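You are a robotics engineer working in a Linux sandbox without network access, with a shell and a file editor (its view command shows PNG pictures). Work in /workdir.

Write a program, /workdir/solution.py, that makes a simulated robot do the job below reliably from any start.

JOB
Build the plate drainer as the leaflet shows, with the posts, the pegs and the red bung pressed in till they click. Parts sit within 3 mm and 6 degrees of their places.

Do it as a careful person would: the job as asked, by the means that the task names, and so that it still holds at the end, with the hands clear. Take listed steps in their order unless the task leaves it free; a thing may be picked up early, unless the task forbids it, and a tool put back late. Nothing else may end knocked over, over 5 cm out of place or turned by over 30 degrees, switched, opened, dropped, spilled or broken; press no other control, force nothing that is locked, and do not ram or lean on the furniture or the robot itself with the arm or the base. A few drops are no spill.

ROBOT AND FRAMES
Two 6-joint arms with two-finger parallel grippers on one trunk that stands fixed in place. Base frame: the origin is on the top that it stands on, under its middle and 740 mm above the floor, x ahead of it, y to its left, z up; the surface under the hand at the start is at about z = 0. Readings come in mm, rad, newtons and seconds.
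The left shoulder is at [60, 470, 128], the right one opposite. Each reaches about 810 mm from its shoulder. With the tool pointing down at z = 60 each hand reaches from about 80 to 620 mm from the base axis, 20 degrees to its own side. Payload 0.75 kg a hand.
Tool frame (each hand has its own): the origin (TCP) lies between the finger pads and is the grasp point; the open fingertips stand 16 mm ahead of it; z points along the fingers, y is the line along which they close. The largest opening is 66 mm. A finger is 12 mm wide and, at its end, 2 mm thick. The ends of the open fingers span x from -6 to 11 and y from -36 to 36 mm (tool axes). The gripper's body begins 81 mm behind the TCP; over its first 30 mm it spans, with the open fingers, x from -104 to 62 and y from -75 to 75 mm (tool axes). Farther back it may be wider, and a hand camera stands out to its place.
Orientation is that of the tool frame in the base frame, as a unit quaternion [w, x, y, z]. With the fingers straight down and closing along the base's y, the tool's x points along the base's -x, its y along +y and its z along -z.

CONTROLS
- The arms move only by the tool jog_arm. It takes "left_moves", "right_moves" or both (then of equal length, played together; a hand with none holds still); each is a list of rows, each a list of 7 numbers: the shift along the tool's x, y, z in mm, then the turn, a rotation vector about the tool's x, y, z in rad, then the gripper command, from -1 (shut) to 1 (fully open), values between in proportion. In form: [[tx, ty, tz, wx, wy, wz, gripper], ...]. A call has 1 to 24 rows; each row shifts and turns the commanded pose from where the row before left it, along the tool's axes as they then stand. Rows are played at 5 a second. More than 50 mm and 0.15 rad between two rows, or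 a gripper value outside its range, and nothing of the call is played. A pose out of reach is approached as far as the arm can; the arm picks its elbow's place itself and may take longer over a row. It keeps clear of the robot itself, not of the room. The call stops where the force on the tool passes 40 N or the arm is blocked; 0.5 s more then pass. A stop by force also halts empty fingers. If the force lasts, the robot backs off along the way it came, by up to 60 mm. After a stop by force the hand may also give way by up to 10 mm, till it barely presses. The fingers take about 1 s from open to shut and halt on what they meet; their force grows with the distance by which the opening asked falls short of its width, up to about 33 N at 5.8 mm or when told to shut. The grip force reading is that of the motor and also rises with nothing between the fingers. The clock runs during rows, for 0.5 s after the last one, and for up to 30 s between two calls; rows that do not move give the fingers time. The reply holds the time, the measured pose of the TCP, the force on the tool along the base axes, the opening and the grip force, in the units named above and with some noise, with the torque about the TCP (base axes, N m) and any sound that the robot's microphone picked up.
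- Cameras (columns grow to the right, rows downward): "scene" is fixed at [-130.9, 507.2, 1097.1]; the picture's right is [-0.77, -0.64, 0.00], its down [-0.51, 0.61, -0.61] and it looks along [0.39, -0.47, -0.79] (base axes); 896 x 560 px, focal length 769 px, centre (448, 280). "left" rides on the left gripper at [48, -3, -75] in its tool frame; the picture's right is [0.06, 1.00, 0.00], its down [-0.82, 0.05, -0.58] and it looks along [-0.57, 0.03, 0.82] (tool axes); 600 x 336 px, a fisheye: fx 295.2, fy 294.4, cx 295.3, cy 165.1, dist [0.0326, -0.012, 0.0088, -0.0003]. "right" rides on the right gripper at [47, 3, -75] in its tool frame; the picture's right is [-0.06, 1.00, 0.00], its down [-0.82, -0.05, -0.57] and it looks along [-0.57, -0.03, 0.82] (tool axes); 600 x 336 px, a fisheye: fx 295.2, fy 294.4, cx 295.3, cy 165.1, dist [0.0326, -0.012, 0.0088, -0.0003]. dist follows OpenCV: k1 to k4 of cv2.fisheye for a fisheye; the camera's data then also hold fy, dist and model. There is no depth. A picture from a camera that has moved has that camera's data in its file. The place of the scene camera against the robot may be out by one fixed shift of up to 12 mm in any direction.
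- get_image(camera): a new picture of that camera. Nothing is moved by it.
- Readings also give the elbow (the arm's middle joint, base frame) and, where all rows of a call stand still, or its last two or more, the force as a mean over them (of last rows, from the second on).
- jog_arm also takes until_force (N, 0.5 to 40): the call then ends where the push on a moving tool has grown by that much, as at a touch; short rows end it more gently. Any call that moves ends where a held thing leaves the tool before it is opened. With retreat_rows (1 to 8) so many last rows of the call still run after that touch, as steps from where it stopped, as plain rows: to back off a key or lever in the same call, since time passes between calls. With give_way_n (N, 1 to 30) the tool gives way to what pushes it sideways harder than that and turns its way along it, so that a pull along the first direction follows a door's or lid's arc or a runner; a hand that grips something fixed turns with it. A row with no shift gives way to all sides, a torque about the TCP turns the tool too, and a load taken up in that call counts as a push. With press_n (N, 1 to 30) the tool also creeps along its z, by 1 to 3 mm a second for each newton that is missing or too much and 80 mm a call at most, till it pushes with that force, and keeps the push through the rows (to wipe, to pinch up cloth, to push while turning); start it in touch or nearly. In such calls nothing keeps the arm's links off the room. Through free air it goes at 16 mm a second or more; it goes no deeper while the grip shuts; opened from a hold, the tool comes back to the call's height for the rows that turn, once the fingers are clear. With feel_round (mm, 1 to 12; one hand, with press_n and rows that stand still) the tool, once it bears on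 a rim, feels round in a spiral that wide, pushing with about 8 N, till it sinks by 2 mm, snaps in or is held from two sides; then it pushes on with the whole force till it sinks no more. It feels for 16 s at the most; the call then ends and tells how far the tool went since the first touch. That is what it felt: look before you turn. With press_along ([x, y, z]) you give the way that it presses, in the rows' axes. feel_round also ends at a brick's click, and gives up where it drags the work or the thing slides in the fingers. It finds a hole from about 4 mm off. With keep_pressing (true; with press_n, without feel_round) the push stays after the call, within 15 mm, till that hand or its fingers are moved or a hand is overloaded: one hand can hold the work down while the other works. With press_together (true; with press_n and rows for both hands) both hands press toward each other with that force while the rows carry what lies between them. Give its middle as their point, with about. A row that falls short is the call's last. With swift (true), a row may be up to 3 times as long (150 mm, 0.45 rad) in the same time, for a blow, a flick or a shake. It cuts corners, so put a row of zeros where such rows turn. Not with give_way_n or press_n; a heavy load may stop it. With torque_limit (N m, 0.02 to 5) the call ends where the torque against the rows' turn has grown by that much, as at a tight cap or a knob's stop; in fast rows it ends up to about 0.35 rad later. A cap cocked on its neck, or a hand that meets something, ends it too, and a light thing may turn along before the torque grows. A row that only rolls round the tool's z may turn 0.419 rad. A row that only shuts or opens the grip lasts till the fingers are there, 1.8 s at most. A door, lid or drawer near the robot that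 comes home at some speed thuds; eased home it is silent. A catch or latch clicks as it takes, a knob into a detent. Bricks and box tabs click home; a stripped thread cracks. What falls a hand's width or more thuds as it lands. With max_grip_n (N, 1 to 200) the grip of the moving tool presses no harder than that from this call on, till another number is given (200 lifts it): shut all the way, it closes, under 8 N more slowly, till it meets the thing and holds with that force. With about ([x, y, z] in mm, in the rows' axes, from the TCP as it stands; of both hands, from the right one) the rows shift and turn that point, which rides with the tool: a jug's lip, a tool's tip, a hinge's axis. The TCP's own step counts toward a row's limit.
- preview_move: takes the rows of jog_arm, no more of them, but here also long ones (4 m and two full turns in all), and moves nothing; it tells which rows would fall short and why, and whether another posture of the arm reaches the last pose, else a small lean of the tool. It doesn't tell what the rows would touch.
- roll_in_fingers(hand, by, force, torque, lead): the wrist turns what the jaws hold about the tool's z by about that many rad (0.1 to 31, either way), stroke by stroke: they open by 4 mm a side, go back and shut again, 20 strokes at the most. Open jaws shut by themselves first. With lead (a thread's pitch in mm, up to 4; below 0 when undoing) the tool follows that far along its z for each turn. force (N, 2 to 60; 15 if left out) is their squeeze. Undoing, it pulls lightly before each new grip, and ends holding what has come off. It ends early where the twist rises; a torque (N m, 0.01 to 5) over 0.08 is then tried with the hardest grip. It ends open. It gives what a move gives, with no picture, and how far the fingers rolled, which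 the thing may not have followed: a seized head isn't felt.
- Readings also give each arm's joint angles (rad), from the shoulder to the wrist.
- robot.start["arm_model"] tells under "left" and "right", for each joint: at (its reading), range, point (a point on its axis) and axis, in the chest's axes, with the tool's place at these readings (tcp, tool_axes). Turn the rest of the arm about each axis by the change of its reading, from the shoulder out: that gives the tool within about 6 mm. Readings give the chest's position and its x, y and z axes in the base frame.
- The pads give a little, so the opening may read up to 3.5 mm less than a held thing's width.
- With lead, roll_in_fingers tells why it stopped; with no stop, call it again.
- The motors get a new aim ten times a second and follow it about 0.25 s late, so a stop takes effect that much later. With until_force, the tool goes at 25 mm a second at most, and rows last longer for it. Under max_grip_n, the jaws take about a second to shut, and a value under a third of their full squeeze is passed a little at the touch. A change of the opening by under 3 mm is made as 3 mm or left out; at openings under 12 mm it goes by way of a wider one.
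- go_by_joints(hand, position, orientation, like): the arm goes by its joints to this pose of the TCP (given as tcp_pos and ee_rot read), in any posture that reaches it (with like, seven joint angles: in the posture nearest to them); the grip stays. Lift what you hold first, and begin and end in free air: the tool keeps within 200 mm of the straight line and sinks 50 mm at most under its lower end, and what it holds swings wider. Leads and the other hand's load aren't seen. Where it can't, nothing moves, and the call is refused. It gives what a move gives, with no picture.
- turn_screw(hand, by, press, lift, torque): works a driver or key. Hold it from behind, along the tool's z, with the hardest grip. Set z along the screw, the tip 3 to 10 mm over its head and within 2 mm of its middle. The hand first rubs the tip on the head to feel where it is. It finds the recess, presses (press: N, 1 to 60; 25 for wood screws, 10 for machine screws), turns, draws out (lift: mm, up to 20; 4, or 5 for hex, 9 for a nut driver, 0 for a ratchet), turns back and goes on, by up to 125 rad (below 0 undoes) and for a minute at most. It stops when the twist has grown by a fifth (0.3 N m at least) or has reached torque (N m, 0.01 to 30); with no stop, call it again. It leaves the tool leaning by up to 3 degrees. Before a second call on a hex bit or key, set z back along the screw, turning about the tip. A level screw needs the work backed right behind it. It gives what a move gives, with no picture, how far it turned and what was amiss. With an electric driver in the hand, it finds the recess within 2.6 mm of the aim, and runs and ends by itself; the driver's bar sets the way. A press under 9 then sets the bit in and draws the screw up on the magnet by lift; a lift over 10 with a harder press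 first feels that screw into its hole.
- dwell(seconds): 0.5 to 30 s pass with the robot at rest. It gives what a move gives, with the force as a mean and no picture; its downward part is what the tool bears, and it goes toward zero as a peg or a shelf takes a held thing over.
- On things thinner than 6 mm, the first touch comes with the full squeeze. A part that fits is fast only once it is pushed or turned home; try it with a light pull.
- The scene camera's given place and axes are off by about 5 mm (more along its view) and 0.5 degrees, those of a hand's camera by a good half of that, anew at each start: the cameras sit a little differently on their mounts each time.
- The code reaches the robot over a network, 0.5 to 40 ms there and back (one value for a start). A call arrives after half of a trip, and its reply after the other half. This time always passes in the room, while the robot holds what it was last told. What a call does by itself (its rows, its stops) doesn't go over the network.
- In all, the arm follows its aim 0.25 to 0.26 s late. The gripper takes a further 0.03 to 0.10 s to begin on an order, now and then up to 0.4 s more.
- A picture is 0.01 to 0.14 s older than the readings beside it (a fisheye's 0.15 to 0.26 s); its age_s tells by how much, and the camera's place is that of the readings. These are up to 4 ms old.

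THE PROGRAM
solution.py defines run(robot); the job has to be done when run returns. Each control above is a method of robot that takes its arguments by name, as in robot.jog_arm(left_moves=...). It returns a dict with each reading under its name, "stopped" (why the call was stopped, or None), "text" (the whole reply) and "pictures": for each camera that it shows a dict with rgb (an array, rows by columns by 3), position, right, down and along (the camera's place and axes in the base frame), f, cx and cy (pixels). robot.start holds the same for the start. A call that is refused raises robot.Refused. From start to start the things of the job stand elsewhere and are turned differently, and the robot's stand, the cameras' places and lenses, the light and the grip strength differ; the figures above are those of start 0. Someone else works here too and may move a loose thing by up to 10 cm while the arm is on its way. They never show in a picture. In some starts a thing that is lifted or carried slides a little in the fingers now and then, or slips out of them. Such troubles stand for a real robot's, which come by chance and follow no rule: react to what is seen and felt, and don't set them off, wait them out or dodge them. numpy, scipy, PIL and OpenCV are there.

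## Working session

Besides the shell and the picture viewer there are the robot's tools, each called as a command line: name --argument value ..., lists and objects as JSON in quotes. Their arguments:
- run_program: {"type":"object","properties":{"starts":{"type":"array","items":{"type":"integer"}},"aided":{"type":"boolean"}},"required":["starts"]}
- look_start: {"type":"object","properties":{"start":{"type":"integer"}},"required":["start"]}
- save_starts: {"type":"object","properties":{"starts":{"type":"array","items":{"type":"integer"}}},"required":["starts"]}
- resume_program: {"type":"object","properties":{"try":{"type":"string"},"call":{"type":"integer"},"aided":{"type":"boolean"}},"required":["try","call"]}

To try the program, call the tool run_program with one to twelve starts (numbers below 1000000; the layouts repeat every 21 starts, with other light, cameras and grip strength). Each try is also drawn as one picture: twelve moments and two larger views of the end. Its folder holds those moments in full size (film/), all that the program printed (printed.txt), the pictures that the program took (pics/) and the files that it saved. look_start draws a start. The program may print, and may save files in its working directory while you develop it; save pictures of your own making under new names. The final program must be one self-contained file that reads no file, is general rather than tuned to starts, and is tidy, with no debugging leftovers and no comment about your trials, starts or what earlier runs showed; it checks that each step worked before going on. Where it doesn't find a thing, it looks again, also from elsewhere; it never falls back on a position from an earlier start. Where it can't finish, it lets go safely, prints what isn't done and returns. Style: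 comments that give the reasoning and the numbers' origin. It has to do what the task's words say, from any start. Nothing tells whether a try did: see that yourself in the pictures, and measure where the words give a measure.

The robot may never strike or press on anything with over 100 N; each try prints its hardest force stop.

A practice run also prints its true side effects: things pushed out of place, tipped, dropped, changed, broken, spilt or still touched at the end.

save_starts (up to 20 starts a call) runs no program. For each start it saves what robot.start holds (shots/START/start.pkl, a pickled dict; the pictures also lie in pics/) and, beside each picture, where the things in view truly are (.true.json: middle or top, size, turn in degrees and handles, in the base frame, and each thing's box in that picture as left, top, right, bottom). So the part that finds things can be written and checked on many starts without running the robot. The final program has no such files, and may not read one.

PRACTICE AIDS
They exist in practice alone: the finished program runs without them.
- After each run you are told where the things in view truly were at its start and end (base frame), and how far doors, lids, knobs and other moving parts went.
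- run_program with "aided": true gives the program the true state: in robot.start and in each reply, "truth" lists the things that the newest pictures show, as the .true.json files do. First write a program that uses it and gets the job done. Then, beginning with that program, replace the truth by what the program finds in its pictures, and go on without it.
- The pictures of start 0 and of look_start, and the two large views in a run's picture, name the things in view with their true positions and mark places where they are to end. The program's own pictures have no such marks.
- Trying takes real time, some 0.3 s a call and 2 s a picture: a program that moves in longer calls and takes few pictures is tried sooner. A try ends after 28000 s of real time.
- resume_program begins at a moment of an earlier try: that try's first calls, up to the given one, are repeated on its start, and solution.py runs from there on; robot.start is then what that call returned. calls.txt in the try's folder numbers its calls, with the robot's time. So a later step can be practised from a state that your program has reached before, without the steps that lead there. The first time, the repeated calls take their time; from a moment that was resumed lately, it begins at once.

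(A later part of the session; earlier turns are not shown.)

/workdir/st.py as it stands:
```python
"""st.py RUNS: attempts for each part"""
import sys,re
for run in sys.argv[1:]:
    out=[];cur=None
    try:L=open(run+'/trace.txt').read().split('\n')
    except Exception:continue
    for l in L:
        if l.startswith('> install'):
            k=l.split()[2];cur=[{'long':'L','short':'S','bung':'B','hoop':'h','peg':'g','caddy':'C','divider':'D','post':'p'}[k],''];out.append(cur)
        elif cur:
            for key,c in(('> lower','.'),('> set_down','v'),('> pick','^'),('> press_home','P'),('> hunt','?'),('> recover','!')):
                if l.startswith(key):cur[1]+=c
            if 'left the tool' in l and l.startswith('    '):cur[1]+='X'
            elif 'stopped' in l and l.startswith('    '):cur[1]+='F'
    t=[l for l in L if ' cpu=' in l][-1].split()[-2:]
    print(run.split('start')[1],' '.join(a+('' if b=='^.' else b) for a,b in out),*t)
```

run_program --starts '[84,87,88,89,90,91]'

```text
start 84: the program ran to its end; ended at 1244 s after 1008 calls; force stops 0; side effects: none; picture: runs/018_start84/film.png
truly, at the start (base frame, mm): drainer base middle [411.0, -191.0, 16.0], turned -86.0 degrees; plate hoop middle [358.0, 159.0, 52.0], turned -92.0 degrees; plate hoop middle [357.0, 129.0, 52.0], turned -92.0 degrees; plate hoop middle [356.0, 100.0, 52.0], turned -92.0 degrees; plate hoop middle [355.0, 70.0, 52.0], turned -92.0 degrees; plate hoop middle [354.0, 40.0, 52.0], turned -92.0 degrees; plate hoop middle [353.0, 10.0, 52.0], turned -92.0 degrees; spoon caddy middle [456.0, -456.0, 43.0], turned -56.0 degrees; caddy divider middle [360.0, 189.0, 81.0], turned -2.0 degrees; long rail middle [153.0, -71.0, 5.0], turned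 76.0 degrees; short rail middle [383.0, 251.0, 5.0], turned -6.0 degrees; long rail middle [226.0, -340.0, 5.0], turned -90.0 degrees; short rail middle [476.0, 90.0, 5.0], turned -91.0 degrees; drain bung middle [625.0, 109.0, 13.0], turned -159.0 degrees; corner post middle [279.0, -411.0, 60.0], turned -65.0 degrees; corner post middle [298.0, -452.0, 60.0], turned -65.0 degrees
truly, at the end (base frame, mm): drainer base middle [409.0, -191.0, 16.0], turned -86.0 degrees; plate hoop middle [412.0, -225.0, 56.0], turned -86.0 degrees; plate hoop middle [410.0, -199.0, 56.0], turned -86.0 degrees; plate hoop middle [408.0, -172.0, 56.0], turned -86.0 degrees; plate hoop middle [406.0, -146.0, 56.0], turned -86.0 degrees; plate hoop middle [404.0, -121.0, 56.0], turned -86.0 degrees; plate hoop middle [402.0, -96.0, 56.0], turned -86.0 degrees; spoon caddy middle [384.0, -283.0, 51.0], turned -86.0 degrees; caddy divider middle [383.0, -283.0, 61.0], turned 94.0 degrees; long rail middle [494.0, -185.0, 103.0], turned 94.0 degrees; short rail middle [419.0, -324.0, 113.0], turned -176.0 degrees; long rail middle [326.0, -198.0, 103.0], turned -86.0 degrees; short rail middle [399.0, -57.0, 113.0], turned 4.0 degrees; drain bung middle [400.0, -64.0, 22.0], turned -155.0 degrees; corner post middle [503.0, -319.0, 66.0], turned -130.0 degrees; corner post middle [483.0, -52.0, 66.0], turned -144.0 degrees
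Fitting a caddy: the caddy is not where it was seen.
Fitting a caddy: the caddy does not go in.
real 2447 rss 291 cpu 152

start 87: the program ran to its end; ended at 1204 s after 857 calls; force stops 0; side effects: none; picture: runs/018_start87/film.png
truly, at the start (base frame, mm): drainer base middle [397.0, -180.0, 16.0], turned -81.0 degrees; plate hoop middle [344.0, 192.0, 52.0], turned -97.0 degrees; plate hoop middle [340.0, 162.0, 52.0], turned -97.0 degrees; plate hoop middle [337.0, 133.0, 52.0], turned -97.0 degrees; plate hoop middle [333.0, 103.0, 52.0], turned -97.0 degrees; plate hoop middle [329.0, 73.0, 52.0], turned -97.0 degrees; plate hoop middle [326.0, 43.0, 52.0], turned -97.0 degrees; spoon caddy middle [468.0, -448.0, 43.0], turned -99.0 degrees; caddy divider middle [347.0, 222.0, 81.0], turned -7.0 degrees; long rail middle [230.0, -6.0, 5.0], turned -95.0 degrees; short rail middle [127.0, 226.0, 5.0], turned -143.0 degrees; long rail middle [107.0, -179.0, 5.0], turned 73.0 degrees; short rail middle [588.0, 134.0, 5.0], turned -175.0 degrees; drain bung middle [166.0, 5.0, 13.0], turned -39.0 degrees; corner post middle [334.0, -396.0, 60.0], turned -110.0 degrees; corner post middle [319.0, -439.0, 60.0], turned -110.0 degrees
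truly, at the end (base frame, mm): drainer base middle [397.0, -181.0, 16.0], turned -81.0 degrees; plate hoop middle [402.0, -216.0, 56.0], turned -81.0 degrees; plate hoop middle [398.0, -189.0, 56.0], turned -81.0 degrees; plate hoop middle [394.0, -163.0, 56.0], turned -81.0 degrees; plate hoop middle [390.0, -137.0, 56.0], turned -81.0 degrees; plate hoop middle [386.0, -111.0, 56.0], turned -81.0 degrees; plate hoop middle [381.0, -86.0, 56.0], turned -81.0 degrees; spoon caddy middle [379.0, -275.0, 51.0], turned -81.0 degrees; caddy divider middle [378.0, -275.0, 61.0], turned -81.0 degrees; long rail middle [480.0, -168.0, 103.0], turned 99.0 degrees; short rail middle [375.0, -48.0, 113.0], turned -171.0 degrees; long rail middle [314.0, -194.0, 103.0], turned 99.0 degrees; short rail middle [418.0, -313.0, 113.0], turned -171.0 degrees; drain bung middle [377.0, -54.0, 22.0], turned 99.0 degrees; corner post middle [335.0, -326.0, 66.0], turned -96.0 degrees; corner post middle [501.0, -300.0, 66.0], turned -6.0 degrees
real 2189 rss 316 cpu 191

start 88: the program ran to its end; ended at 1098 s after 844 calls; force stops 0; side effects: none; picture: runs/018_start88/film.png
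truly, at the start (base frame, mm): drainer base middle [409.0, -158.0, 16.0], turned -93.0 degrees; plate hoop middle [289.0, 186.0, 52.0], turned -82.0 degrees; plate hoop middle [293.0, 156.0, 52.0], turned -82.0 degrees; plate hoop middle [297.0, 126.0, 52.0], turned -82.0 degrees; plate hoop middle [301.0, 97.0, 52.0], turned -82.0 degrees; plate hoop middle [305.0, 67.0, 52.0], turned -82.0 degrees; plate hoop middle [309.0, 37.0, 52.0], turned -82.0 degrees; spoon caddy middle [429.0, -413.0, 43.0], turned -14.0 degrees; caddy divider middle [285.0, 216.0, 81.0], turned 8.0 degrees; long rail middle [161.0, -245.0, 5.0], turned -103.0 degrees; short rail middle [446.0, 134.0, 5.0], turned -91.0 degrees; long rail middle [366.0, -535.0, 5.0], turned -2.0 degrees; short rail middle [631.0, 123.0, 5.0], turned 28.0 degrees; drain bung middle [162.0, 39.0, 13.0], turned 54.0 degrees; corner post middle [281.0, -358.0, 60.0], turned -91.0 degrees; corner post middle [280.0, -403.0, 60.0], turned -91.0 degrees
truly, at the end (base frame, mm): drainer base middle [409.0, -158.0, 16.0], turned -94.0 degrees; plate hoop middle [406.0, -192.0, 56.0], turned -94.0 degrees; plate hoop middle [408.0, -166.0, 56.0], turned -94.0 degrees; plate hoop middle [410.0, -140.0, 56.0], turned -94.0 degrees; plate hoop middle [411.0, -115.0, 56.0], turned -94.0 degrees; plate hoop middle [413.0, -89.0, 56.0], turned -94.0 degrees; plate hoop middle [414.0, -64.0, 56.0], turned -94.0 degrees; spoon caddy middle [371.0, -245.0, 51.0], turned 86.0 degrees; caddy divider middle [372.0, -245.0, 61.0], turned 86.0 degrees; long rail middle [492.0, -163.0, 103.0], turned -94.0 degrees; short rail middle [416.0, -25.0, 113.0], turned -4.0 degrees; long rail middle [324.0, -153.0, 103.0], turned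 -94.0 degrees; short rail middle [400.0, -292.0, 113.0], turned 177.0 degrees; drain bung middle [416.0, -30.0, 22.0], turned -71.0 degrees; corner post middle [484.0, -297.0, 66.0], turned 133.0 degrees; corner post middle [333.0, -19.0, 66.0], turned -77.0 degrees
real 2046 rss 170 cpu 107

start 89: the program ran to its end; ended at 1002 s after 741 calls; force stops 0; side effects: none; picture: runs/018_start89/film.png
truly, at the start (base frame, mm): drainer base middle [372.0, -153.0, 16.0], turned -94.0 degrees; plate hoop middle [331.0, 218.0, 52.0], turned -93.0 degrees; plate hoop middle [330.0, 188.0, 52.0], turned -93.0 degrees; plate hoop middle [329.0, 158.0, 52.0], turned -93.0 degrees; plate hoop middle [327.0, 128.0, 52.0], turned -93.0 degrees; plate hoop middle [326.0, 98.0, 52.0], turned -93.0 degrees; plate hoop middle [324.0, 68.0, 52.0], turned -93.0 degrees; spoon caddy middle [424.0, -416.0, 43.0], turned -160.0 degrees; caddy divider middle [333.0, 248.0, 81.0], turned -3.0 degrees; long rail middle [226.0, -10.0, 5.0], turned -90.0 degrees; short rail middle [441.0, 225.0, 5.0], turned 86.0 degrees; long rail middle [72.0, -224.0, 5.0], turned -143.0 degrees; short rail middle [525.0, 147.0, 5.0], turned -83.0 degrees; drain bung middle [103.0, -38.0, 13.0], turned -173.0 degrees; corner post middle [264.0, -413.0, 60.0], turned -118.0 degrees; corner post middle [243.0, -453.0, 60.0], turned -118.0 degrees
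truly, at the end (base frame, mm): drainer base middle [372.0, -153.0, 16.0], turned -94.0 degrees; plate hoop middle [370.0, -187.0, 56.0], turned -94.0 degrees; plate hoop middle [371.0, -161.0, 56.0], turned -94.0 degrees; plate hoop middle [373.0, -137.0, 56.0], turned -94.0 degrees; plate hoop middle [375.0, -109.0, 56.0], turned -94.0 degrees; plate hoop middle [376.0, -83.0, 56.0], turned -94.0 degrees; plate hoop middle [378.0, -57.0, 56.0], turned -93.0 degrees; spoon caddy middle [335.0, -240.0, 51.0], turned -94.0 degrees; caddy divider middle [335.0, -240.0, 61.0], turned -94.0 degrees; long rail middle [288.0, -148.0, 103.0], turned -94.0 degrees; short rail middle [381.0, -20.0, 113.0], turned -4.0 degrees; long rail middle [456.0, -159.0, 103.0], turned 86.0 degrees; short rail middle [363.0, -287.0, 113.0], turned -4.0 degrees; drain bung middle [380.0, -25.0, 22.0], turned -100.0 degrees; corner post middle [296.0, -14.0, 66.0], turned -141.0 degrees; corner post middle [447.0, -292.0, 66.0], turned 147.0 degrees
real 1878 rss 170 cpu 115

start 90: the program ran to its end; ended at 1170 s after 898 calls; force stops 0; side effects: none; picture: runs/018_start90/film.png
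truly, at the start (base frame, mm): drainer base middle [399.0, -177.0, 16.0], turned -88.0 degrees; plate hoop middle [344.0, 174.0, 52.0], turned -66.0 degrees; plate hoop middle [356.0, 146.0, 52.0], turned -66.0 degrees; plate hoop middle [368.0, 119.0, 52.0], turned -66.0 degrees; plate hoop middle [380.0, 91.0, 52.0], turned -66.0 degrees; plate hoop middle [392.0, 64.0, 52.0], turned -66.0 degrees; plate hoop middle [405.0, 36.0, 52.0], turned -66.0 degrees; spoon caddy middle [567.0, -481.0, 43.0], turned 74.0 degrees; caddy divider middle [332.0, 201.0, 81.0], turned 24.0 degrees; long rail middle [233.0, -36.0, 5.0], turned -87.0 degrees; short rail middle [98.0, 222.0, 5.0], turned -19.0 degrees; long rail middle [130.0, -221.0, 5.0], turned 103.0 degrees; short rail middle [608.0, 153.0, 5.0], turned 118.0 degrees; drain bung middle [156.0, 37.0, 13.0], turned 52.0 degrees; corner post middle [213.0, -304.0, 60.0], turned -91.0 degrees; corner post middle [212.0, -349.0, 60.0], turned -91.0 degrees
truly, at the end (base frame, mm): drainer base middle [399.0, -177.0, 16.0], turned -88.0 degrees; plate hoop middle [400.0, -211.0, 56.0], turned 92.0 degrees; plate hoop middle [399.0, -185.0, 56.0], turned -88.0 degrees; plate hoop middle [399.0, -157.0, 56.0], turned -88.0 degrees; plate hoop middle [397.0, -133.0, 56.0], turned -88.0 degrees; plate hoop middle [397.0, -105.0, 56.0], turned -88.0 degrees; plate hoop middle [396.0, -81.0, 56.0], turned -88.0 degrees; spoon caddy middle [370.0, -267.0, 51.0], turned 92.0 degrees; caddy divider middle [370.0, -266.0, 61.0], turned -88.0 degrees; long rail middle [316.0, -179.0, 103.0], turned -88.0 degrees; short rail middle [394.0, -43.0, 113.0], turned -178.0 degrees; long rail middle [483.0, -174.0, 103.0],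 turned 92.0 degrees; short rail middle [403.0, -311.0, 113.0], turned -178.0 degrees; drain bung middle [395.0, -49.0, 22.0], turned 69.0 degrees; corner post middle [320.0, -314.0, 66.0], turned 149.0 degrees; corner post middle [488.0, -308.0, 66.0], turned -103.0 degrees
real 2176 rss 175 cpu 114

start 91: the program ran to its end; ended at 1128 s after 862 calls; force stops 0; side effects: none; picture: runs/018_start91/film.png
truly, at the start (base frame, mm): drainer base middle [410.0, -187.0, 16.0], turned -87.0 degrees; plate hoop middle [321.0, 191.0, 52.0], turned -93.0 degrees; plate hoop middle [320.0, 161.0, 52.0], turned -93.0 degrees; plate hoop middle [318.0, 131.0, 52.0], turned -93.0 degrees; plate hoop middle [316.0, 101.0, 52.0], turned -93.0 degrees; plate hoop middle [315.0, 71.0, 52.0], turned -93.0 degrees; plate hoop middle [313.0, 41.0, 52.0], turned -93.0 degrees; spoon caddy middle [500.0, -505.0, 43.0], turned -174.0 degrees; caddy divider middle [323.0, 220.0, 81.0], turned -3.0 degrees; long rail middle [160.0, 106.0, 5.0], turned 88.0 degrees; short rail middle [425.0, 143.0, 5.0], turned 86.0 degrees; long rail middle [120.0, -232.0, 5.0], turned 89.0 degrees; short rail middle [501.0, 153.0, 5.0], turned -74.0 degrees; drain bung middle [235.0, -39.0, 13.0], turned 2.0 degrees; corner post middle [343.0, -414.0, 60.0], turned -93.0 degrees; corner post middle [341.0, -459.0, 60.0], turned -93.0 degrees
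truly, at the end (base frame, mm): drainer base middle [409.0, -188.0, 16.0], turned -86.0 degrees; plate hoop middle [412.0, -221.0, 56.0], turned -86.0 degrees; plate hoop middle [410.0, -196.0, 56.0], turned -86.0 degrees; plate hoop middle [408.0, -170.0, 56.0], turned -86.0 degrees; plate hoop middle [407.0, -144.0, 56.0], turned -86.0 degrees; plate hoop middle [405.0, -118.0, 56.0], turned -86.0 degrees; plate hoop middle [404.0, -92.0, 56.0], turned -86.0 degrees; spoon caddy middle [384.0, -279.0, 51.0], turned 94.0 degrees; caddy divider middle [385.0, -279.0, 61.0], turned -87.0 degrees; long rail middle [326.0, -193.0, 103.0], turned 94.0 degrees; short rail middle [401.0, -54.0, 113.0], turned 4.0 degrees; long rail middle [494.0, -183.0, 103.0], turned -86.0 degrees; short rail middle [418.0, -322.0, 113.0], turned -177.0 degrees; drain bung middle [401.0, -60.0, 22.0], turned 136.0 degrees; corner post middle [334.0, -327.0, 66.0], turned 63.0 degrees; corner post middle [485.0, -49.0, 66.0], turned -145.0 degrees
real 2042 rss 174 cpu 124
```

```bash
cd /workdir; cp -r src old/src_018; cp solution.py old/solution_018.py; python3 st.py runs/018*; python3 lw.py 017 018 2>&1 | tail -30; cat tr.py
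```

```text
84 B h h h h h h g g C^!?^............!. D^^. p p p p L L S S^v^. t=1239.2 cpu=151
87 B h h h h h h g g C D^^. p p p p L L S^v^. S^v^. t=1199.5 cpu=190
88 B h h h h h h g g C D^^...... p p p p L L^v^. S S^v^. t=1092.5 cpu=107
89 B h h h h h h g g C D^^. p p p p L L S S^v^. t=997.1 cpu=114
90 B h h h h h h^^. g g C D^^.......... p p p p L L S S^v^. t=1164.6 cpu=113
91 B h h h h h h g g C^.. D^^.. p p p p L L S^.... S^v^. t=1123.1 cpu=123
Traceback (most recent call last):
  File "/workdir/lw.py", line 18, in <module>
    A=[x for r in sys.argv[1:] for x in lowers(r) if x['fit'] and not('start83' in r and x['kind']=='long rail' and x['att']>1)]
                                        ~~~~~~^^^
  File "/workdir/lw.py", line 4, in lowers
    L=open(run+'/trace.txt').read().split('\n');out=[];cur=None;inp=False;att=0
      ~~~~^^^^^^^^^^^^^^^^^^
FileNotFoundError: [Errno 2] No such file or directory: '017/trace.txt'
"""tr.py RUN k [k2..]: compact trace of the k-th install (0-based)"""
import sys,re
L=open(sys.argv[1]+'/trace.txt').read().split('\n');c=-1;ks=set(map(int,sys.argv[2:]))
for l in L:
    if l.startswith('> install'):c+=1
    if c in ks:
        l=re.sub(r' t=[\d.]+ cpu=\d+','',l);l=re.sub(r' gap [\d.]+ lag.*?\]','',l);l=re.sub(r'\s+',' ',l).replace('[ ','[').replace(' ]',']')
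        print(l[:150])
```

```bash
cd /workdir; python3 lw.py runs/018* 2>&1 | tail -30;  python3 tr.py runs/018_start84 9 | head -150
```

```text
first, ok, later, ok, pressed, ok
bung [6 6 0 0 1 1]
hoop [36 36  0  0  0  0]
peg [12 12  0  0  8  8]
caddy [ 7  5 12  1 17  5]
divider [ 6  3 15  3  0  0]
post [24 24  0  0  2  2]
long rail [12 12  0  0  0  0]
short rail [12 11  3  1  0  0]
> install caddy #377
> pick right caddy grasp[0] #377
> reach_for right caddy grasp[0] #378
 [380] r caddy n=182 s=0.07 [-0.5 0.9 -0.1] [-0. -0. -0.1] REJECTED
 [380] r caddy n=171 s=0.22 [34. -22.2 0.2] [-0. 0. 2.8] REJECTED
> confirm caddy #381
 [382] r caddy n=206 s=0.32 [35.1 -37.8 0.] [0.1 0.3 2.2] REJECTED
 [384] r caddy n=242 s=0.22 [33.4 -22.3 0.4] [0. 0.4 0.4] REJECTED
 [386] r caddy n=186 s=0.18 [-21.6 -27. 0.1] [0.1 0.3 0.7] REJECTED
< confirm False
! reach_for the caddy is not where it was seen
! pick the caddy is not where it was seen
> recover #387
> hunt caddy #387
heaps [388, 390, 392, 394] 16
> rummage caddy #395
 [388] r caddy n=185 s=0.77 [13.2 -19.5 -9.6] [-31.2 -23. 3.9] 
 [390] r caddy n=181 s=0.80 [12.6 -19.4 -9.5] [-31. -23.7 4.3] 
 [392] r caddy n=208 s=0.71 [13. -20.1 -10.] [-31.1 -23.2 4.2] 
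 [394] r caddy n=170 s=0.84 [13.3 -20.4 -10.8] [-31.1 -23.1 4.1] 
< rummage True
> confirm caddy #395
 [396] r caddy n=208 s=0.78 [-0.8 -0.2 -0.7] [-0.2 0. -0.2] 
< confirm True
> pick right caddy grasp[0] #397
> reach_for right caddy grasp[0] #397
 [399] r caddy n=184 s=0.81 [1.8 -0.4 -0.7] [-0.6 -0.6 -0.1] 
< reach_for [0.42 -0.26 -0.34 -0. 0. -0.]
> fit caddy caddy #406
> watch caddy #407
< watch [1.26 0.87 0.56 -0.17 0.99 0.24]
 [409] l base n=364 s=0.54 [-0.3 -0. -0.1] [0. -0. 0.] 
 [410] r base n=392 s=0.72 [0. -0.2 0.2] [0.1 0.1 -0.] 
 [409] l caddy n=156 s=0.46 [-0.7 0.7 0.3] [0.2 0.6 0.1] 
 [410] r caddy n=176 s=0.73 [-0.4 0.4 0.2] [0.1 0.3 0.] 
> lower caddy caddy -1.5 #411
 411 [1.1 -1. 13.1 1.2 -1.1 13.1] F [1.2 0.8 3.2] 
 412 [0.6 0.2 8.5 0.5 0.3 8.4] F [1.2 0. 2.6] 
 413 [0.4 0.6 6.5 0.3 0.6 6.4] F [-0.1 0.1 2.8] 
 414 [0.5 0.2 4.3 0.5 0.3 4.1] F [1.8 -0.2 3.] 
 415 [0.2 0.3 3.4 0.2 0.3 3.3] F [-0.1 -0.4 2.6] 
 416 [-0.1 0.5 1.6 -0.1 0.5 1.5] F [0.8 0.5 2.8] 
 417 [-0.2 -0. -1.4 -0.1 -0.1 -1.5] F [0.9 0.8 3.2] 
 418 [0.3 -0.5 -3.7 0.2 -0.4 -3.8] F [0.8 0.2 2.4] 
 419 [-0. 0.3 -9.2 0.1 0.2 -9.2] F [0.9 0.5 2.7] 
 420 [-0.3 0.1 -13.8 -0.4 0.2 -13.8] F [1.4 0.8 7.6] 
> press right 12 2.5 #421
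 421 [0.2 -0. -0.2 -0.1 -0.1 0.] F [-1. -0.3 11.7] 
 422 [0.3 0. -0. -0. -0.1 -0.3] F [-3.6 -2.4 2.4] 
< lower [0.02 0.24 0.21]
> press right 12 -0.49248082008501437 #423
> shows_in caddy caddy 4 #423
 [423] l base n=330 s=0.56 [-0.2 0.3 -0.2] [0. -0. -0.] 
 [424] r base n=294 s=0.72 [0.3 0.2 0.2] [0. 0. -0.] 
 [423] l caddy n=109 s=0.42 [-0.3 -0.3 -0.1] [-0.4 0.1 -0.2] REJECTED
 [424] r caddy n=159 s=0.69 [-0.1 -0.3 -0.1] [-0.3 0.1 -0.1] 
< shows_in False
 [427] l base n=353 s=0.55 [-0.1 0.1 -0.1] [0.1 -0. 0.] 
 [428] r base n=393 s=0.73 [0.2 -0.1 0.2] [0.1 0. -0.] 
 [427] l caddy n=155 s=0.49 [-0. -0.1 0.1] [-0.2 0.4 0.] 
 [428] r caddy n=176 s=0.70 [-0. -0.1 -0.] [-0.1 0. -0.] 
> lower caddy caddy -1.5 #429
 429 [-0.1 -2.2 11.9 -0.5 -1.9 13.2] F [-6.4 -3.4 -1.6] 
 430 [-0.5 0.9 10.5 -0.8 1.1 10.7] F [0.9 0.5 3.] 
 431 [-0.1 0.6 7.5 -0.1 0.6 7.5] F [-0.5 -0.4 3.5] 
 432 [-0.2 0.2 4.6 -0.1 0.1 4.6] F [1.3 -0.4 3.2] 
 433 [-0. 0. 1.5 0.1 -0.1 1.5] F [0.4 0. 2.5] 
 434 [-0.5 0.2 -1.6 -0.4 0.1 -1.5] F [1.4 0.9 3.] 
 435 [-0.1 0.4 -3. -0.2 0.5 -3.2] F [0.7 1. 2.4] 
 436 [-0.4 0.1 -9.3 -0.3 0. -9.3] F [1.2 1.3 2.8] 
 437 [-0.4 0. -14.1 -0.3 -0.1 -14.] F [0.9 0.2 9.5] 
> press right 12 2.5 #438
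 438 [-0. 0. 0. -0. -0. 0.] F [-0.5 -0.2 10.9] 
 439 [0.1 -0.1 -0.1 -0.1 -0. 0.1] F [-2.4 -0.6 12.] 
 440 [0.3 -0.2 -0.1 0.1 -0. -0.1] F [1.4 0.7 8.7] 
 441 [0.5 -0.1 0.3 0.1 -0.1 -0.1] F [1.4 0.7 2.] 
< lower [-0.35 0.06 -0.07]
> press right 12 -0.7651252704501956 #442
> shows_in caddy caddy 4 #442
 [442] l base n=339 s=0.55 [-0.2 -0.1 -0.1] [0. -0.1 0.] 
 [443] r base n=297 s=0.71 [0.2 -0.3 0.1] [0. 0. 0.] 
 [442] l caddy n=107 s=0.40 [0.2 0.2 -0.3] [0.1 0.1 0.2] REJECTED
 [443] r caddy n=159 s=0.70 [0. -0.2 -0.2] [-0.2 -0. 0.] 
< shows_in False
 [446] l base n=354 s=0.56 [-0.2 0.2 -0.] [0. -0.1 0.] 
 [447] r base n=379 s=0.73 [-0. 0.2 0.3] [0.1 0. -0.] 
 [446] l caddy n=155 s=0.48 [0.2 -0. 0.] [0. 0.2 0.2] 
 [447] r caddy n=177 s=0.71 [0.1 -0.1 0.] [-0.1 -0.1 0.] 
> lower caddy caddy -1.5 #448
 448 [-2.8 -1.2 14.4 -3.1 -1. 15.] F [-2.1 -1. 1.6] 
 449 [-1.7 -0.5 11.4 -1.3 -0.8 11.7] F [1.1 0.6 2.2] 
 450 [-0.5 -0.3 8.1 -0.3 -0.5 8.2] F [1.3 -0.3 2.2] 
 451 [-0.4 -0. 7.4 -0.1 -0.3 7.4] F [0.1 1.1 2.5] 
 452 [0.7 -0.3 4.9 0.6 -0.2 4.7] F [1.2 -0.1 3.7] 
 453 [0.3 -0.4 2.2 0.4 -0.5 2.2] F [1.8 0.6 2.7] 
 454 [1.3 0.4 1.8 0.8 0.7 1.5] F [-1.9 -0.7 -0.4] 
 455 [1.2 0.6 2. 1. 0.7 1.4] F [-1.3 0.1 0.7] 
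 456 [1. 0.3 0.3 1.2 0.1 -0.1] F [-6.1 -3.4 2.4] 
 457 [0.9 0.8 0.2 1. 0.7 -0.1] F [-6.4 -3.1 5.8] 
 458 [0.2 -0.4 -10.2 0. -0.3 -10.3] F [2.2 0.1 3.] 
 459 [-0. -0.3 -13.8 -0. -0.3 -13.6] F [-2.1 -1.2 5.8] 
 460 [0. -0.5 -14.2 -0.2 -0.4 -14.] F [-3.2 -1. 10.5] 
< lower [-0.1 -0.44 -0.1]
> press right 12 -0.795525037532866 #461
 461 [0.2 0.4 0.1 -0. -0.1 -0.2] F [-0.4 -0.9 5.] 
> shows_in caddy caddy 4 #462
 [462] l base n=340 s=0.55 [0. -0. -0.1] [-0. -0.1 -0.] 
 [463] r base n=295 s=0.72 [0.1 -0.1 0.2] [0.1 0.1 -0.] 
 [462] l caddy n=107 s=0.39 [0.3 -0. -0.1] [0.1 0.1 0.3] REJECTED
 [463] r caddy n=159 s=0.69 [0. -0.1 -0.] [-0.1 -0. 0.1] 
< shows_in False
> watch caddy #465
< watch [1.41 1.02 0.73 -1.1 0.66 1.33]
 [467] l base n=434 s=0.57 [-0.5 -1. -0.3] [-0.2 0. 0.] 
 [468] r base n=349 s=0.73 [0.2 -0.2 0.4] [0.1 0. -0.] 
 [467] l caddy n=95 s=0.82 [0.4 -0.1 -0.3] [0.1 0.1 0.3] 
 [468] r caddy n=176 s=0.79 [0.1 -0. -0.] [0. -0.1 -0.1] 
> lower caddy caddy -1.5 #469
 469 [0.5 -3.3 10.5 0.1 -3. 11.4] F [-6.4 -2.7 -1.2] 
 470 [-1.5 0.4 9.6 -1. 0.1 10.] F [0.1 0.1 3.2] 
 471 [-0.4 0.1 6.6 -0.3 0.1 6.8] F [0.6 0.7 1.8] 
 472 [-0.6 0.6 3.4 -0.6 0.5 3.5] F [1.3 0.9 2.7] 
 473 [0.7 -1.7 1.2 0.7 -1.7 1.6] F [2.4 1.3 1.8] 
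 474 [1.8 -0.4 1.6 1.2 0.1 1.4] F [-4.1 -2.4 -0.7] 
 475 [0.3 0.3 1.8 0.1 0.5 1.4] F [-4.1 -2.3 0.1] 
 476 [-0.9 1.5 0.3 -0.3 1. 0.1] F [-0.5 0.3 1.1] 
 477 [-1.2 1.8 -0.3 -1.2 1.7 -0.4] F [-4.9 -2.7 4.2] 
 478 [-1.5 1.9 -0.4 -1.6 2. -0.8] F [0.5 0.8 19.5] 
> press right 12 2.5 #479
 479 [0.4 0.1 0.3 0.2 -0.1 -0.4] F [-0.7 -0.7 1.1] 
< lower [-1.22 1.75 13.42]
 [482] l base n=443 s=0.58 [-0.4 -0.2 0.2] [-0.1 0. 0.1] 
 [483] r base n=340 s=0.73 [0.3 0.5 0.2] [0.1 0. -0.] 
 [482] l caddy n=92 s=0.82 [0.3 -0.1 0.3] [-0. 0. 0.4] 
 [483] r caddy n=176 s=0.77 [0.1 -0.1 0.1] [-0.1 -0.2 -0.1] 
> lower caddy caddy -1.5 #484
 484 [-1. -1.4 6.6 -1.6 -0.9 7.2] F [-5.9 -3. -1.3] 
 485 [-0.1 1.5 5. 0.1 1.3 5.1] F [1. 0.1 3.2] 
 486 [-0.3 0.4 3. -0.2 0.3 3.2] F [1.1 0.5 3.1] 
 487 [0.5 0. 0.2 0.5 -0. 0.1] F [0.6 -0.6 3.1] 
 488 [0.3 0.1 0. 0.1 0.2 0.] F [1.3 0.1 6.5] 
> press right 12 2.5 #489
 489 [-1.8 0.1 -2.9 0. 0.1 0.2] F [0.8 1.2 11.4] 
 490 [-1.5 0. -2.7 0.2 0.2 -0.] F [-3. -0.8 1.] 
 491 [-0.8 -0.4 -5. -1. -0.2 -5.2] F [-0.4 0.9 13.] 
> press right 12 2.5 #492
 492 [0.5 0.3 -0.1 0.2 -0.2 0.1] F [1.2 1.3 3.7] 
< lower [-0.27 -1.54 8.9]
> press right 12 8.200379397186559 #493
 493 [0.1 -0.1 0. -0. -0. -0.] F [-0.3 0.5 6.1] 
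```

```bash
cd /workdir; python3 tr.py runs/018_start90 10 | awk '/> fit/{p=1} p' | head -190
```

```text
> fit divider divider #442
> watch divider #443
< watch [1.42 0.78 0.69 -0.66 1.06 0.82]
 [446] l base n=196 s=0.59 [0.1 0.7 0.1] [0. 0. -0.] 
 [447] r base n=180 s=0.70 [0.3 1. 0.8] [0. 0. -0.] 
 [446] l caddy n=144 s=0.63 [0.2 -0.2 -0.3] [0.2 -0.1 -0.] 
 [447] r caddy n=76 s=0.85 [-0.2 -0.1 0.1] [0.1 -0.2 -0.1] 
 [446] l divider n=120 s=0.77 [-0.5 1.1 1.3] [-0. 0.1 0.3] 
 [447] r divider n=46 s=0.79 [-0.1 0.9 1.3] [0. 0.1 0.1] 
> lower divider divider -1.5 #448
 448 [-1.3 -1.2 13. -1.3 -1.2 13.5] F [0.3 0. 3.4] 
 449 [-1.1 0.4 9. -1.2 0.4 9.] F [1.6 0.7 3.8] 
 450 [-1.1 -0.2 7.4 -1.2 -0.2 7.4] F [0.5 0.4 2.9] 
 451 [0.1 0.1 3.5 -0. 0.1 3.4] F [1.3 0.6 3.3] 
 452 [0.5 0.3 0.8 0.4 0.3 0.6] F [1.1 1. 3.4] 
 453 [-0.4 -0.3 0.3 -0.5 -0.3 0.3] F [0.2 0.9 3.3] 
 454 [1.2 -0.8 -3.5 1.4 -0.8 -3.5] F [-1.3 -1. 2.2] 
 455 [-0.8 -0.4 -5.1 -0.5 -0.4 -5.2] F [3.2 5.1 8.8] 
< lower [1.28 -0.81 80.7]
 [458] l base n=200 s=0.58 [-0.1 -0. -0.2] [-0. 0. -0.1] 
 [459] r base n=181 s=0.75 [-0.2 0.4 0.6] [0. 0.1 -0.] 
 [458] l caddy n=143 s=0.63 [-0.4 -0.2 -0.6] [0.1 -0. 0.1] 
 [459] r caddy n=78 s=0.86 [-0.7 -0. -0.1] [-0. -0.2 -0.1] 
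 [458] l divider n=119 s=0.79 [0.2 0.3 -0.1] [-0.2 -0.2 0.3] 
 [459] r divider n=46 s=0.86 [0.4 0.2 0.] [-0.1 -0.2 -0.] 
> lower divider divider -1.5 #460
 460 [0.5 1.7 14. 0.8 1.7 13.5] F [-5.5 -4.1 -3.2] 
 461 [0.8 -0.1 9.8 0.7 -0.1 9.6] F [0.8 1.2 4.1] 
 462 [-1.3 0.2 6.2 -1.3 0.2 6.1] F [0.9 1.7 2.6] 
 463 [0. 0.1 3.9 -0.1 0.1 3.7] F [1.3 1.2 3.] 
 464 [0.3 -0.4 0.4 0.4 -0.4 0.3] F [0.9 1.6 1.6] 
 465 [-0.1 -0.4 0.1 0.1 -0.4 -0.] F [1.8 2.1 2.9] 
 466 [0.6 -0.3 -2.6 0.5 -0.3 -2.6] F [2.2 3. 3.4] 
 467 [0.2 0.6 -4.3 0.1 0.6 -4.3] F [1.7 1.6 3.5] 
 468 [-1.3 0.7 -5.1 -1.2 0.7 -5.3] F [3.5 5.4 11.8] 
< lower [0.15 0.59 80.7]
 [471] l base n=197 s=0.58 [0.1 -0.1 -0.1] [-0. 0. 0.] 
 [472] r base n=184 s=0.73 [0.1 0.2 0.5] [0. 0. 0.] 
 [471] l caddy n=141 s=0.62 [-0.3 0. -0.6] [-0. 0.1 0.1] 
 [472] r caddy n=78 s=0.85 [-0.7 0. 0.] [-0. -0.1 -0.] 
 [471] l divider n=119 s=0.76 [0.1 0.1 0.1] [0.1 -0.2 0.2] 
 [472] r divider n=46 s=0.81 [0.3 -0. 0.2] [0.2 -0.2 -0.1] 
> lower divider divider -1.5 #473
 473 [-0.7 -1.1 9.4 -0.7 -1.1 9.6] F [7.8 6.8 2.4] 
 474 [-0.3 -0.2 6.2 -0.3 -0.2 6.3] F [7.2 7.6 3.4] 
 475 [0.4 0.5 4.8 0.3 0.5 4.8] F [9. 7.3 1.8] 
 476 [-0.2 1.2 0.5 -0.4 1.2 0.4] F [8.7 7.7 2.3] 
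 477 [-1.1 0.6 -0.3 -1.1 0.6 -0.3] F [8.4 7.2 2.4] 
 478 [0. 1.5 -3.5 0.1 1.5 -3.6] F [8.2 6.3 0.7] 
 479 [0.4 0.5 -4.8 0.5 0.5 -4.6] F [8. 8.1 2.1] 
 480 [-0.2 0.7 -4.9 -0.1 0.7 -4.7] F [7.1 5.2 5.4] 
 481 [-2.1 -0.6 -5.3 -1.9 -0.6 -4.8] F [-0.5 -1.3 15.8] 
< lower [-0.15 0.66 80.7]
> watch divider #483
< watch [1.45 0.67 1.13 -1.17 0.78 1.37]
 [485] l base n=119 s=0.65 [0.4 0.2 0.2] [0.1 -0. -0.1] 
 [486] r base n=202 s=0.73 [0.1 0.3 0.6] [0. 0. -0.1] 
 [485] l caddy n=147 s=0.60 [0.2 0.3 -0.4] [-0.2 0.3 0.4] 
 [486] r caddy n=85 s=0.80 [-0.4 0.1 0.2] [-0.1 -0.1 0.2] 
 [485] l divider n=120 s=0.77 [0.4 1.1 0.2] [1. 0.2 0.4] 
 [486] r divider n=48 s=0.74 [-0.2 1.5 0.2] [1. 0.1 -0.] 
> lower divider divider -1.5 #487
 487 [0.4 -0.8 6.3 0.4 -0.8 6.1] F [0. 1.2 2.6] 
 488 [0.2 -0.7 4.6 0.1 -0.6 4.4] F [0.2 -0.2 4.] 
 489 [-0.1 0. 2. -0.1 0. 1.8] F [1.8 2.1 2.6] 
 490 [-0.4 -0.4 0.2 -0.3 -0.4 0.] F [1.8 2.6 2.6] 
 491 [-0.3 -0.4 -2.1 -0.1 -0.4 -2.2] F [1.4 1.9 3.5] 
 492 [0.7 0.5 -3.4 0.5 0.5 -3.6] F [0.3 -0.1 3.] 
 493 [0.4 0.8 -5. 0.3 0.8 -5.2] F [0.7 1.9 6.4] 
< lower [0.58 0.49 80.7]
 [496] l base n=118 s=0.65 [-0.1 -0.3 -0.2] [-0. 0. -0.] 
 [497] r base n=195 s=0.74 [-0.1 -0. 0.5] [-0. 0. 0.] 
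 [496] l caddy n=168 s=0.62 [0.2 0.1 -0.5] [-0.3 0.4 0.2] 
 [497] r caddy n=82 s=0.84 [-0.4 0. 0.3] [-0.1 -0. 0.] 
 [496] l divider n=120 s=0.79 [-0.6 0.1 0.7] [-0.4 0. 0.1] 
 [497] r divider n=49 s=0.77 [-0.2 -0.2 0.7] [-0.4 0.1 -0.1] 
> lower divider divider -1.5 #498
 498 [-0.3 -0.2 12. -0.7 -0.2 12.1] F [7.1 6.1 0.6] 
 499 [-1. 0.3 10.1 -1.2 0.3 10.1] F [7.3 6.7 2.8] 
 500 [0.1 0.4 5.9 0.1 0.4 5.8] F [-0.3 -0.7 3.3] 
 501 [0.9 -0.5 3.4 1. -0.5 3.3] F [1.2 2. 3.3] 
 502 [1. -0.5 3.1 1. -0.5 3.1] F [-2.6 -1.4 0.9] 
 503 [-0.1 -0.8 2.8 -0. -0.8 2.9] F [-0.9 0.5 2.3] 
 504 [-0.1 -0.4 0.9 -0.1 -0.4 1.] F [0.2 0.9 4.4] 
 505 [0.4 0.4 -0.9 0.5 0.4 -1.] F [1.6 1.4 3.4] 
 506 [-0.4 0.3 -2.7 -0.3 0.3 -2.7] F [0.7 0.4 3.8] 
 507 [0. 0.7 -4.3 -0. 0.7 -4.3] F [-0.1 0.2 3.8] 
 508 [-1.1 0.9 -4.5 -1. 0.9 -4.7] F [4.2 3.8 13.3] 
< lower [0.01 0.7 80.7]
 [511] l base n=115 s=0.66 [-0.1 -0.2 -0.] [0. -0. -0.] 
 [512] r base n=195 s=0.75 [-0.1 -0.1 0.5] [0. 0. 0.] 
 [511] l caddy n=157 s=0.62 [0.1 -0. -0.4] [-0. 0.2 0.4] 
 [512] r caddy n=83 s=0.82 [-0.3 -0.2 0.3] [-0.1 -0. 0.2] 
 [511] l divider n=120 s=0.79 [0.5 -0. -0.6] [0.5 0.1 0.3] 
 [512] r divider n=48 s=0.75 [0.1 0.4 -0.5] [0.5 -0. -0.] 
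> lower divider divider -1.5 #513
 513 [-0.7 0.8 13. -0.8 0.8 12.4] F [-7.1 -6.1 -3.] 
 514 [0.7 -1.1 8.9 0.6 -1.1 8.8] F [0.8 2.5 2.5] 
 515 [0.4 0.2 6.5 0.4 0.2 6.4] F [0.5 1.7 3.3] 
 516 [0.3 -0.1 5.3 0.4 -0.1 5.2] F [-0.1 0.1 2.8] 
 517 [-1.4 0.4 0.4 -1.5 0.4 0.2] F [0.9 1. 3.3] 
 518 [-0.6 0.4 -1.9 -0.6 0.4 -2.1] F [2.7 2.3 2.5] 
 519 [-0.8 0.2 -2.9 -0.7 0.2 -3.] F [2.1 3. 3.1] 
 520 [-0.6 1. -4.3 -0.6 1. -4.5] F [2.2 1.5 4.1] 
 521 [-0.6 1.3 -4.7 -0.6 1.3 -5.] F [4.8 3.5 9.6] 
< lower [-0.6 0.96 80.7]
> watch divider #523
< watch [1.22 0.7 1.11 -0.58 0.33 0.59]
 [525] l base n=115 s=0.67 [-0.4 0. 0.3] [0. -0. 0.] 
 [526] r base n=195 s=0.75 [-0. 0. 0.5] [-0. 0. 0.] 
 [525] l caddy n=156 s=0.66 [0.3 -0.3 0.2] [-0.1 0. 0.1] 
 [526] r caddy n=82 s=0.81 [-0.1 -0.3 0.5] [-0.1 -0.1 0.1] 
 [525] l divider n=119 s=0.82 [-0.2 0.2 0.8] [0. -0. 0.1] 
 [526] r divider n=48 s=0.55 [-0.1 0.1 0.8] [0.1 0. -0.] 
> lower divider divider -1.5 #527
 527 [-0.4 -0.3 20.1 -0.5 -0.3 20.3] F [6.3 5.6 1.1] 
 528 [1.2 -1. 13. 1.4 -1. 13.3] F [7.5 6.6 2.7] 
 529 [0.9 -0.7 8.5 1.1 -0.7 8.8] F [7.2 6.5 2.5] 
 530 [-0. -0.9 8. 0.1 -0.9 8.3] F [4.5 5.9 2.1] 
 531 [-0.8 0.9 3.5 -1. 0.9 3.3] F [-1. -0.2 2.5] 
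 532 [-0.5 0.8 2.4 -0.6 0.8 2.2] F [-5.3 -4. -2.] 
 533 [-0.6 0.5 2.4 -0.6 0.5 2.2] F [-6.9 -4.8 -2.9] 
 534 [0.5 -0.2 1.9 0.7 -0.2 1.9] F [-1.3 -0.4 2.5] 
 535 [0.2 -0.4 0.3 0.4 -0.4 0.3] F [0.5 0.6 3.5] 
 536 [0.8 0.7 -2.7 1. 0.7 -2.9] F [2. 0.8 3.3] 
 537 [0.2 1.2 -4.1 0. 1.2 -4.2] F [2.7 3.4 7.5] 
< lower [0.9 0.72 80.7]
 [540] l base n=114 s=0.67 [-0.7 -0.2 0.3] [0. -0. -0.] 
 [541] r base n=197 s=0.73 [-0.2 -0.3 0.5] [0. 0. 0.] 
 [540] l caddy n=150 s=0.67 [0.1 0. 0.1] [-0.2 0.1 0.] 
 [541] r caddy n=82 s=0.83 [-0.2 -0.2 0.5] [-0.1 -0. 0.1] 
 [540] l divider n=119 s=0.83 [-0.2 -0.1 -0.] [-0. -0.1 0.1] 
 [541] r divider n=48 s=0.60 [-0.1 -0.1 -0.] [0.1 0.1 0.] 
> lower divider divider -1.5 #542
 542 [0.4 1.4 14.7 0.1 1.4 14.5] F [-3. -2.3 -0.8] 
 543 [-1.1 -0.2 12.5 -1.1 -0.2 12.6] F [1.6 0.3 2.6] 
 544 [-0.1 -0.7 9.2 -0. -0.7 9.2] F [1.2 0.9 4.] 
 545 [-0.2 -0.8 7.2 -0.5 -0.8 7.2] F [0.9 1.2 3.4] 
 546 [0. -0.5 3.3 0.2 -0.5 3.2] F [8.3 8.3 2.1] 
 547 [-0.2 -0.7 3. -0. -0.7 3.1] F [6.8 6.6 2.] 
 548 [0.5 0.1 2.7 0.4 0.1 2.7] F [7.2 6. 1.6] 
 549 [0.1 -0.1 0.8 -0. -0.1 0.8] F [8. 7.5 2.2] 
 550 [-0.2 0.3 -0.7 -0.2 0.3 -0.7] F [6.8 6.5 1.7] 
 551 [0.4 0.7 -3.4 0.4 0.7 -3.4] F [7.8 6.5 1.6] 
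 552 [0.1 0.6 -3.5 0.1 0.6 -3.4] F [8. 5.6 5.] 
 553 [-0.8 1.4 -4.2 -0.9 1.4 -4.] F [6.1 5.1 7.4] 
< lower [0.07 0.61 80.7]
 [556] l base n=114 s=0.69 [-0.1 -0.1 0.3] [0. -0. -0.1] 
 [557] r base n=202 s=0.74 [0. -0. 0.5] [0. 0. -0.] 
 [556] l caddy n=152 s=0.66 [0.3 0.1 0.2] [-0.1 0.1 0.1] 
 [557] r caddy n=85 s=0.81 [-0. -0.1 0.3] [-0.1 -0. 0.1] 
 [556] l divider n=119 s=0.83 [0.3 0.7 0.2] [0.1 -0.2 0.1] 
 [557] r divider n=48 s=0.58 [0.4 0.5 0.2] [0.2 -0.2 -0.] 
> lower divider divider -1.5 #558
 558 [-0.7 -1.1 14.4 -0.6 -1.1 14.] F [-6.7 -5.4 -4.1] 
 559 [-0.1 -2.2 13.4 0.1 -2.2 13.4] F [-0.5 -0.9 0.8] 
 560 [0.6 -0.4 9.4 0.8 -0.4 9.2] F [-0.3 0.9 3.3] 
 561 [0.1 0.3 6.3 0.3 0.3 6.2] F [0.1 1.4 2.1] 
 562 [-0.7 -0.4 5.8 -0.7 -0.4 5.7] F [0. 0.2 3.4] 
 563 [-0.2 0.1 4.1 -0.4 0.1 3.9] F [-0.1 0.3 3.2] 
 564 [0.2 0.4 0.9 -0. 0.4 0.7] F [0.8 1.7 2.9] 
 565 [-0.3 0.3 -0.7 -0.6 0.3 -0.9] F [0.1 0.3 3.8] 
 566 [-0.2 -0.4 -3.9 -0.1 -0.4 -3.9] F [2.2 1.9 2.9] 
 567 [-1.2 -0.2 -4.1 -0.9 -0.2 -4.5] F [5.8 6.4 10.] 
< lower [-0.13 -0.37 80.7]
> watch divider #569
< watch [1.25 0.49 0.87 -0.15 1.14 0.17]
 [571] l base n=284 s=0.63 [-0.3 -0.9 0.] [-0.1 -0. 0.1] 
 [572] r base n=197 s=0.75 [-0.1 -0.6 0.4] [-0. 0. 0.1] 
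 [571] l caddy n=172 s=0.56 [-0.3 -0.1 0.1] [-0. 0.1 0.] 
 [572] r caddy n=82 s=0.81 [-0.1 0. 0.3] [-0.2 0. -0.] 
 [571] l divider n=115 s=0.77 [0.2 -0.9 -0.6] [-0.3 -0. -0.3] 
 [572] r divider n=47 s=0.57 [-0. -0.9 -0.5] [-0.3 0. -0.2] 
> lower divider divider -1.5 #573
 573 [0.4 1.6 14.6 0.3 1.6 14.6] F [-4.2 -3.7 -0.7] 
 574 [-1.2 0.1 11.9 -1.3 0.1 12.] F [-2.5 -3. 0.1] 
 575 [-0.1 0.3 8.6 -0.2 0.3 8.6] F [1.5 0.6 2.7] 
 576 [0.2 0.3 6.6 0.1 0.3 6.6] F [1.1 0.8 3.2] 
 577 [0.3 0. 4.4 0.4 0. 4.4] F [0.6 0.8 3.2] 
 578 [0.2 -0.2 1.6 0.3 -0.2 1.4] F [-0.5 0.9 2.3] 
 579 [0.8 -0.3 -1. 0.7 -0.3 -1.1] F [1. 0.2 2.7] 
 580 [-0.4 1.2 -3.7 -0.6 1.2 -4.] F [2.4 2.8 3.5] 
 581 [-0.6 0.5 -4.7 -0.6 0.5 -4.8] F [1.6 0.7 3.] 
 582 [-0.1 -0.1 -6.7 -0.1 -0.1 -6.8] F [2.5 1.9 3.] 
 583 [0.5 0.7 -13.7 0.5 0.7 -13.8] F [2. 1. 3.6] 
 584 [-0.4 -0.6 -17.8 -0.4 -0.6 -17.8] F [0.6 -0.4 3.9] 
 585 [-0.2 -0.3 -24.1 -0.2 -0.3 -24.1] F [0.9 1. 3.5] 
 586 [0.2 -0.2 -30.8 0.2 -0.2 -30.7] F [0.2 0.2 3.2] 
 587 [0.1 -0.1 -36.7 0.1 -0.1 -36.6] F [0.2 0.8 3.8] 
 588 [0.7 0.3 -42.9 0.6 0.3 -43.1] F [1. -1.1 3.7] 
```

```bash
cd /workdir; cat ov.py | head -50; python3 ov.py w=600 runs/018_start84 409 423 467
```

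```text
"""ov.py RUN n1 n2 ... : overlays of the chart on the run's pictures. n may be n:x0,y0,x1,y1"""
from dv import *
KINDS={k.name:k for k in list(globals().values()) if isinstance(k,Kind)}
def loadov(run,n,log=None):
    log=log or pickle.load(open(run+'/log.pkl','rb'));d=pickle.load(open(f'{run}/ov/{n:04d}.pkl','rb'))
    c=dict(log[n][2]['pictures'][d['side']]);c['rgb']=cv2.imread(f"{run}/im/{n:04d}_{d['side']}.png")[...,::-1]
    ph=Photo(c);ph.clear=cv2.imdecode(d['clear'],0);ph.cam=d['cam'];ph.number=n
    return ph,[(KINDS[k],p,s) for k,p,s in d['things']]
def show(run,n,crop=None,w=900,draw=True,log=None):
    ph,T=loadov(run,n,log);crop=crop or (0,0,600,336);s=w/(crop[2]-crop[0])
    im=cv2.resize((255*(np.clip(ph.rgb,0,255)/255)**.75).astype(np.uint8),None,fx=s,fy=s,interpolation=cv2.INTER_CUBIC)[...,::-1].copy()
    items=[(k.shape,inverse(ph.cam)@p) for k,p,_ in T]
    for (k,p,on),it in zip(T,items):
        if not(on and draw):continue
        _,px,nn,_=ph.edges(*it,[x for x in items if x is not it])
        for a,b in zip(px,nn):
            a=(a+.5)*s-.5;t=b[::-1]*(1,-1)*max(1,s*.4);cv2.line(im,tuple(((a-t)*16).astype(int)),tuple(((a+t)*16).astype(int)),(0,255,0) if k.name in('base','stand','block') else (255,0,255),1,cv2.LINE_AA,4)
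    im=im[int(crop[1]*s):int(crop[3]*s),int(crop[0]*s):int(crop[2]*s)].copy();cv2.putText(im,f'{run[5:]} {n}',(3,16),0,.55,(0,255,255),1);return im
if __name__=='__main__':
    ims=[];crop=None;w=800;cols=2;draw=True
    for a in sys.argv[1:]:
        if a.startswith('runs'):run=a.rstrip('/');log=pickle.load(open(run+'/log.pkl','rb'))
        elif a.startswith('c='):crop=tuple(map(int,a[2:].split(','))) if a[2:] else None
        elif a.startswith('w='):w=int(a[2:]);cols=1800//w
        elif a.startswith('d='):draw=a=='d=1'
        else:ims.append(show(run,int(a),crop,w,draw,log))
    tile(ims,'a',cols)
```

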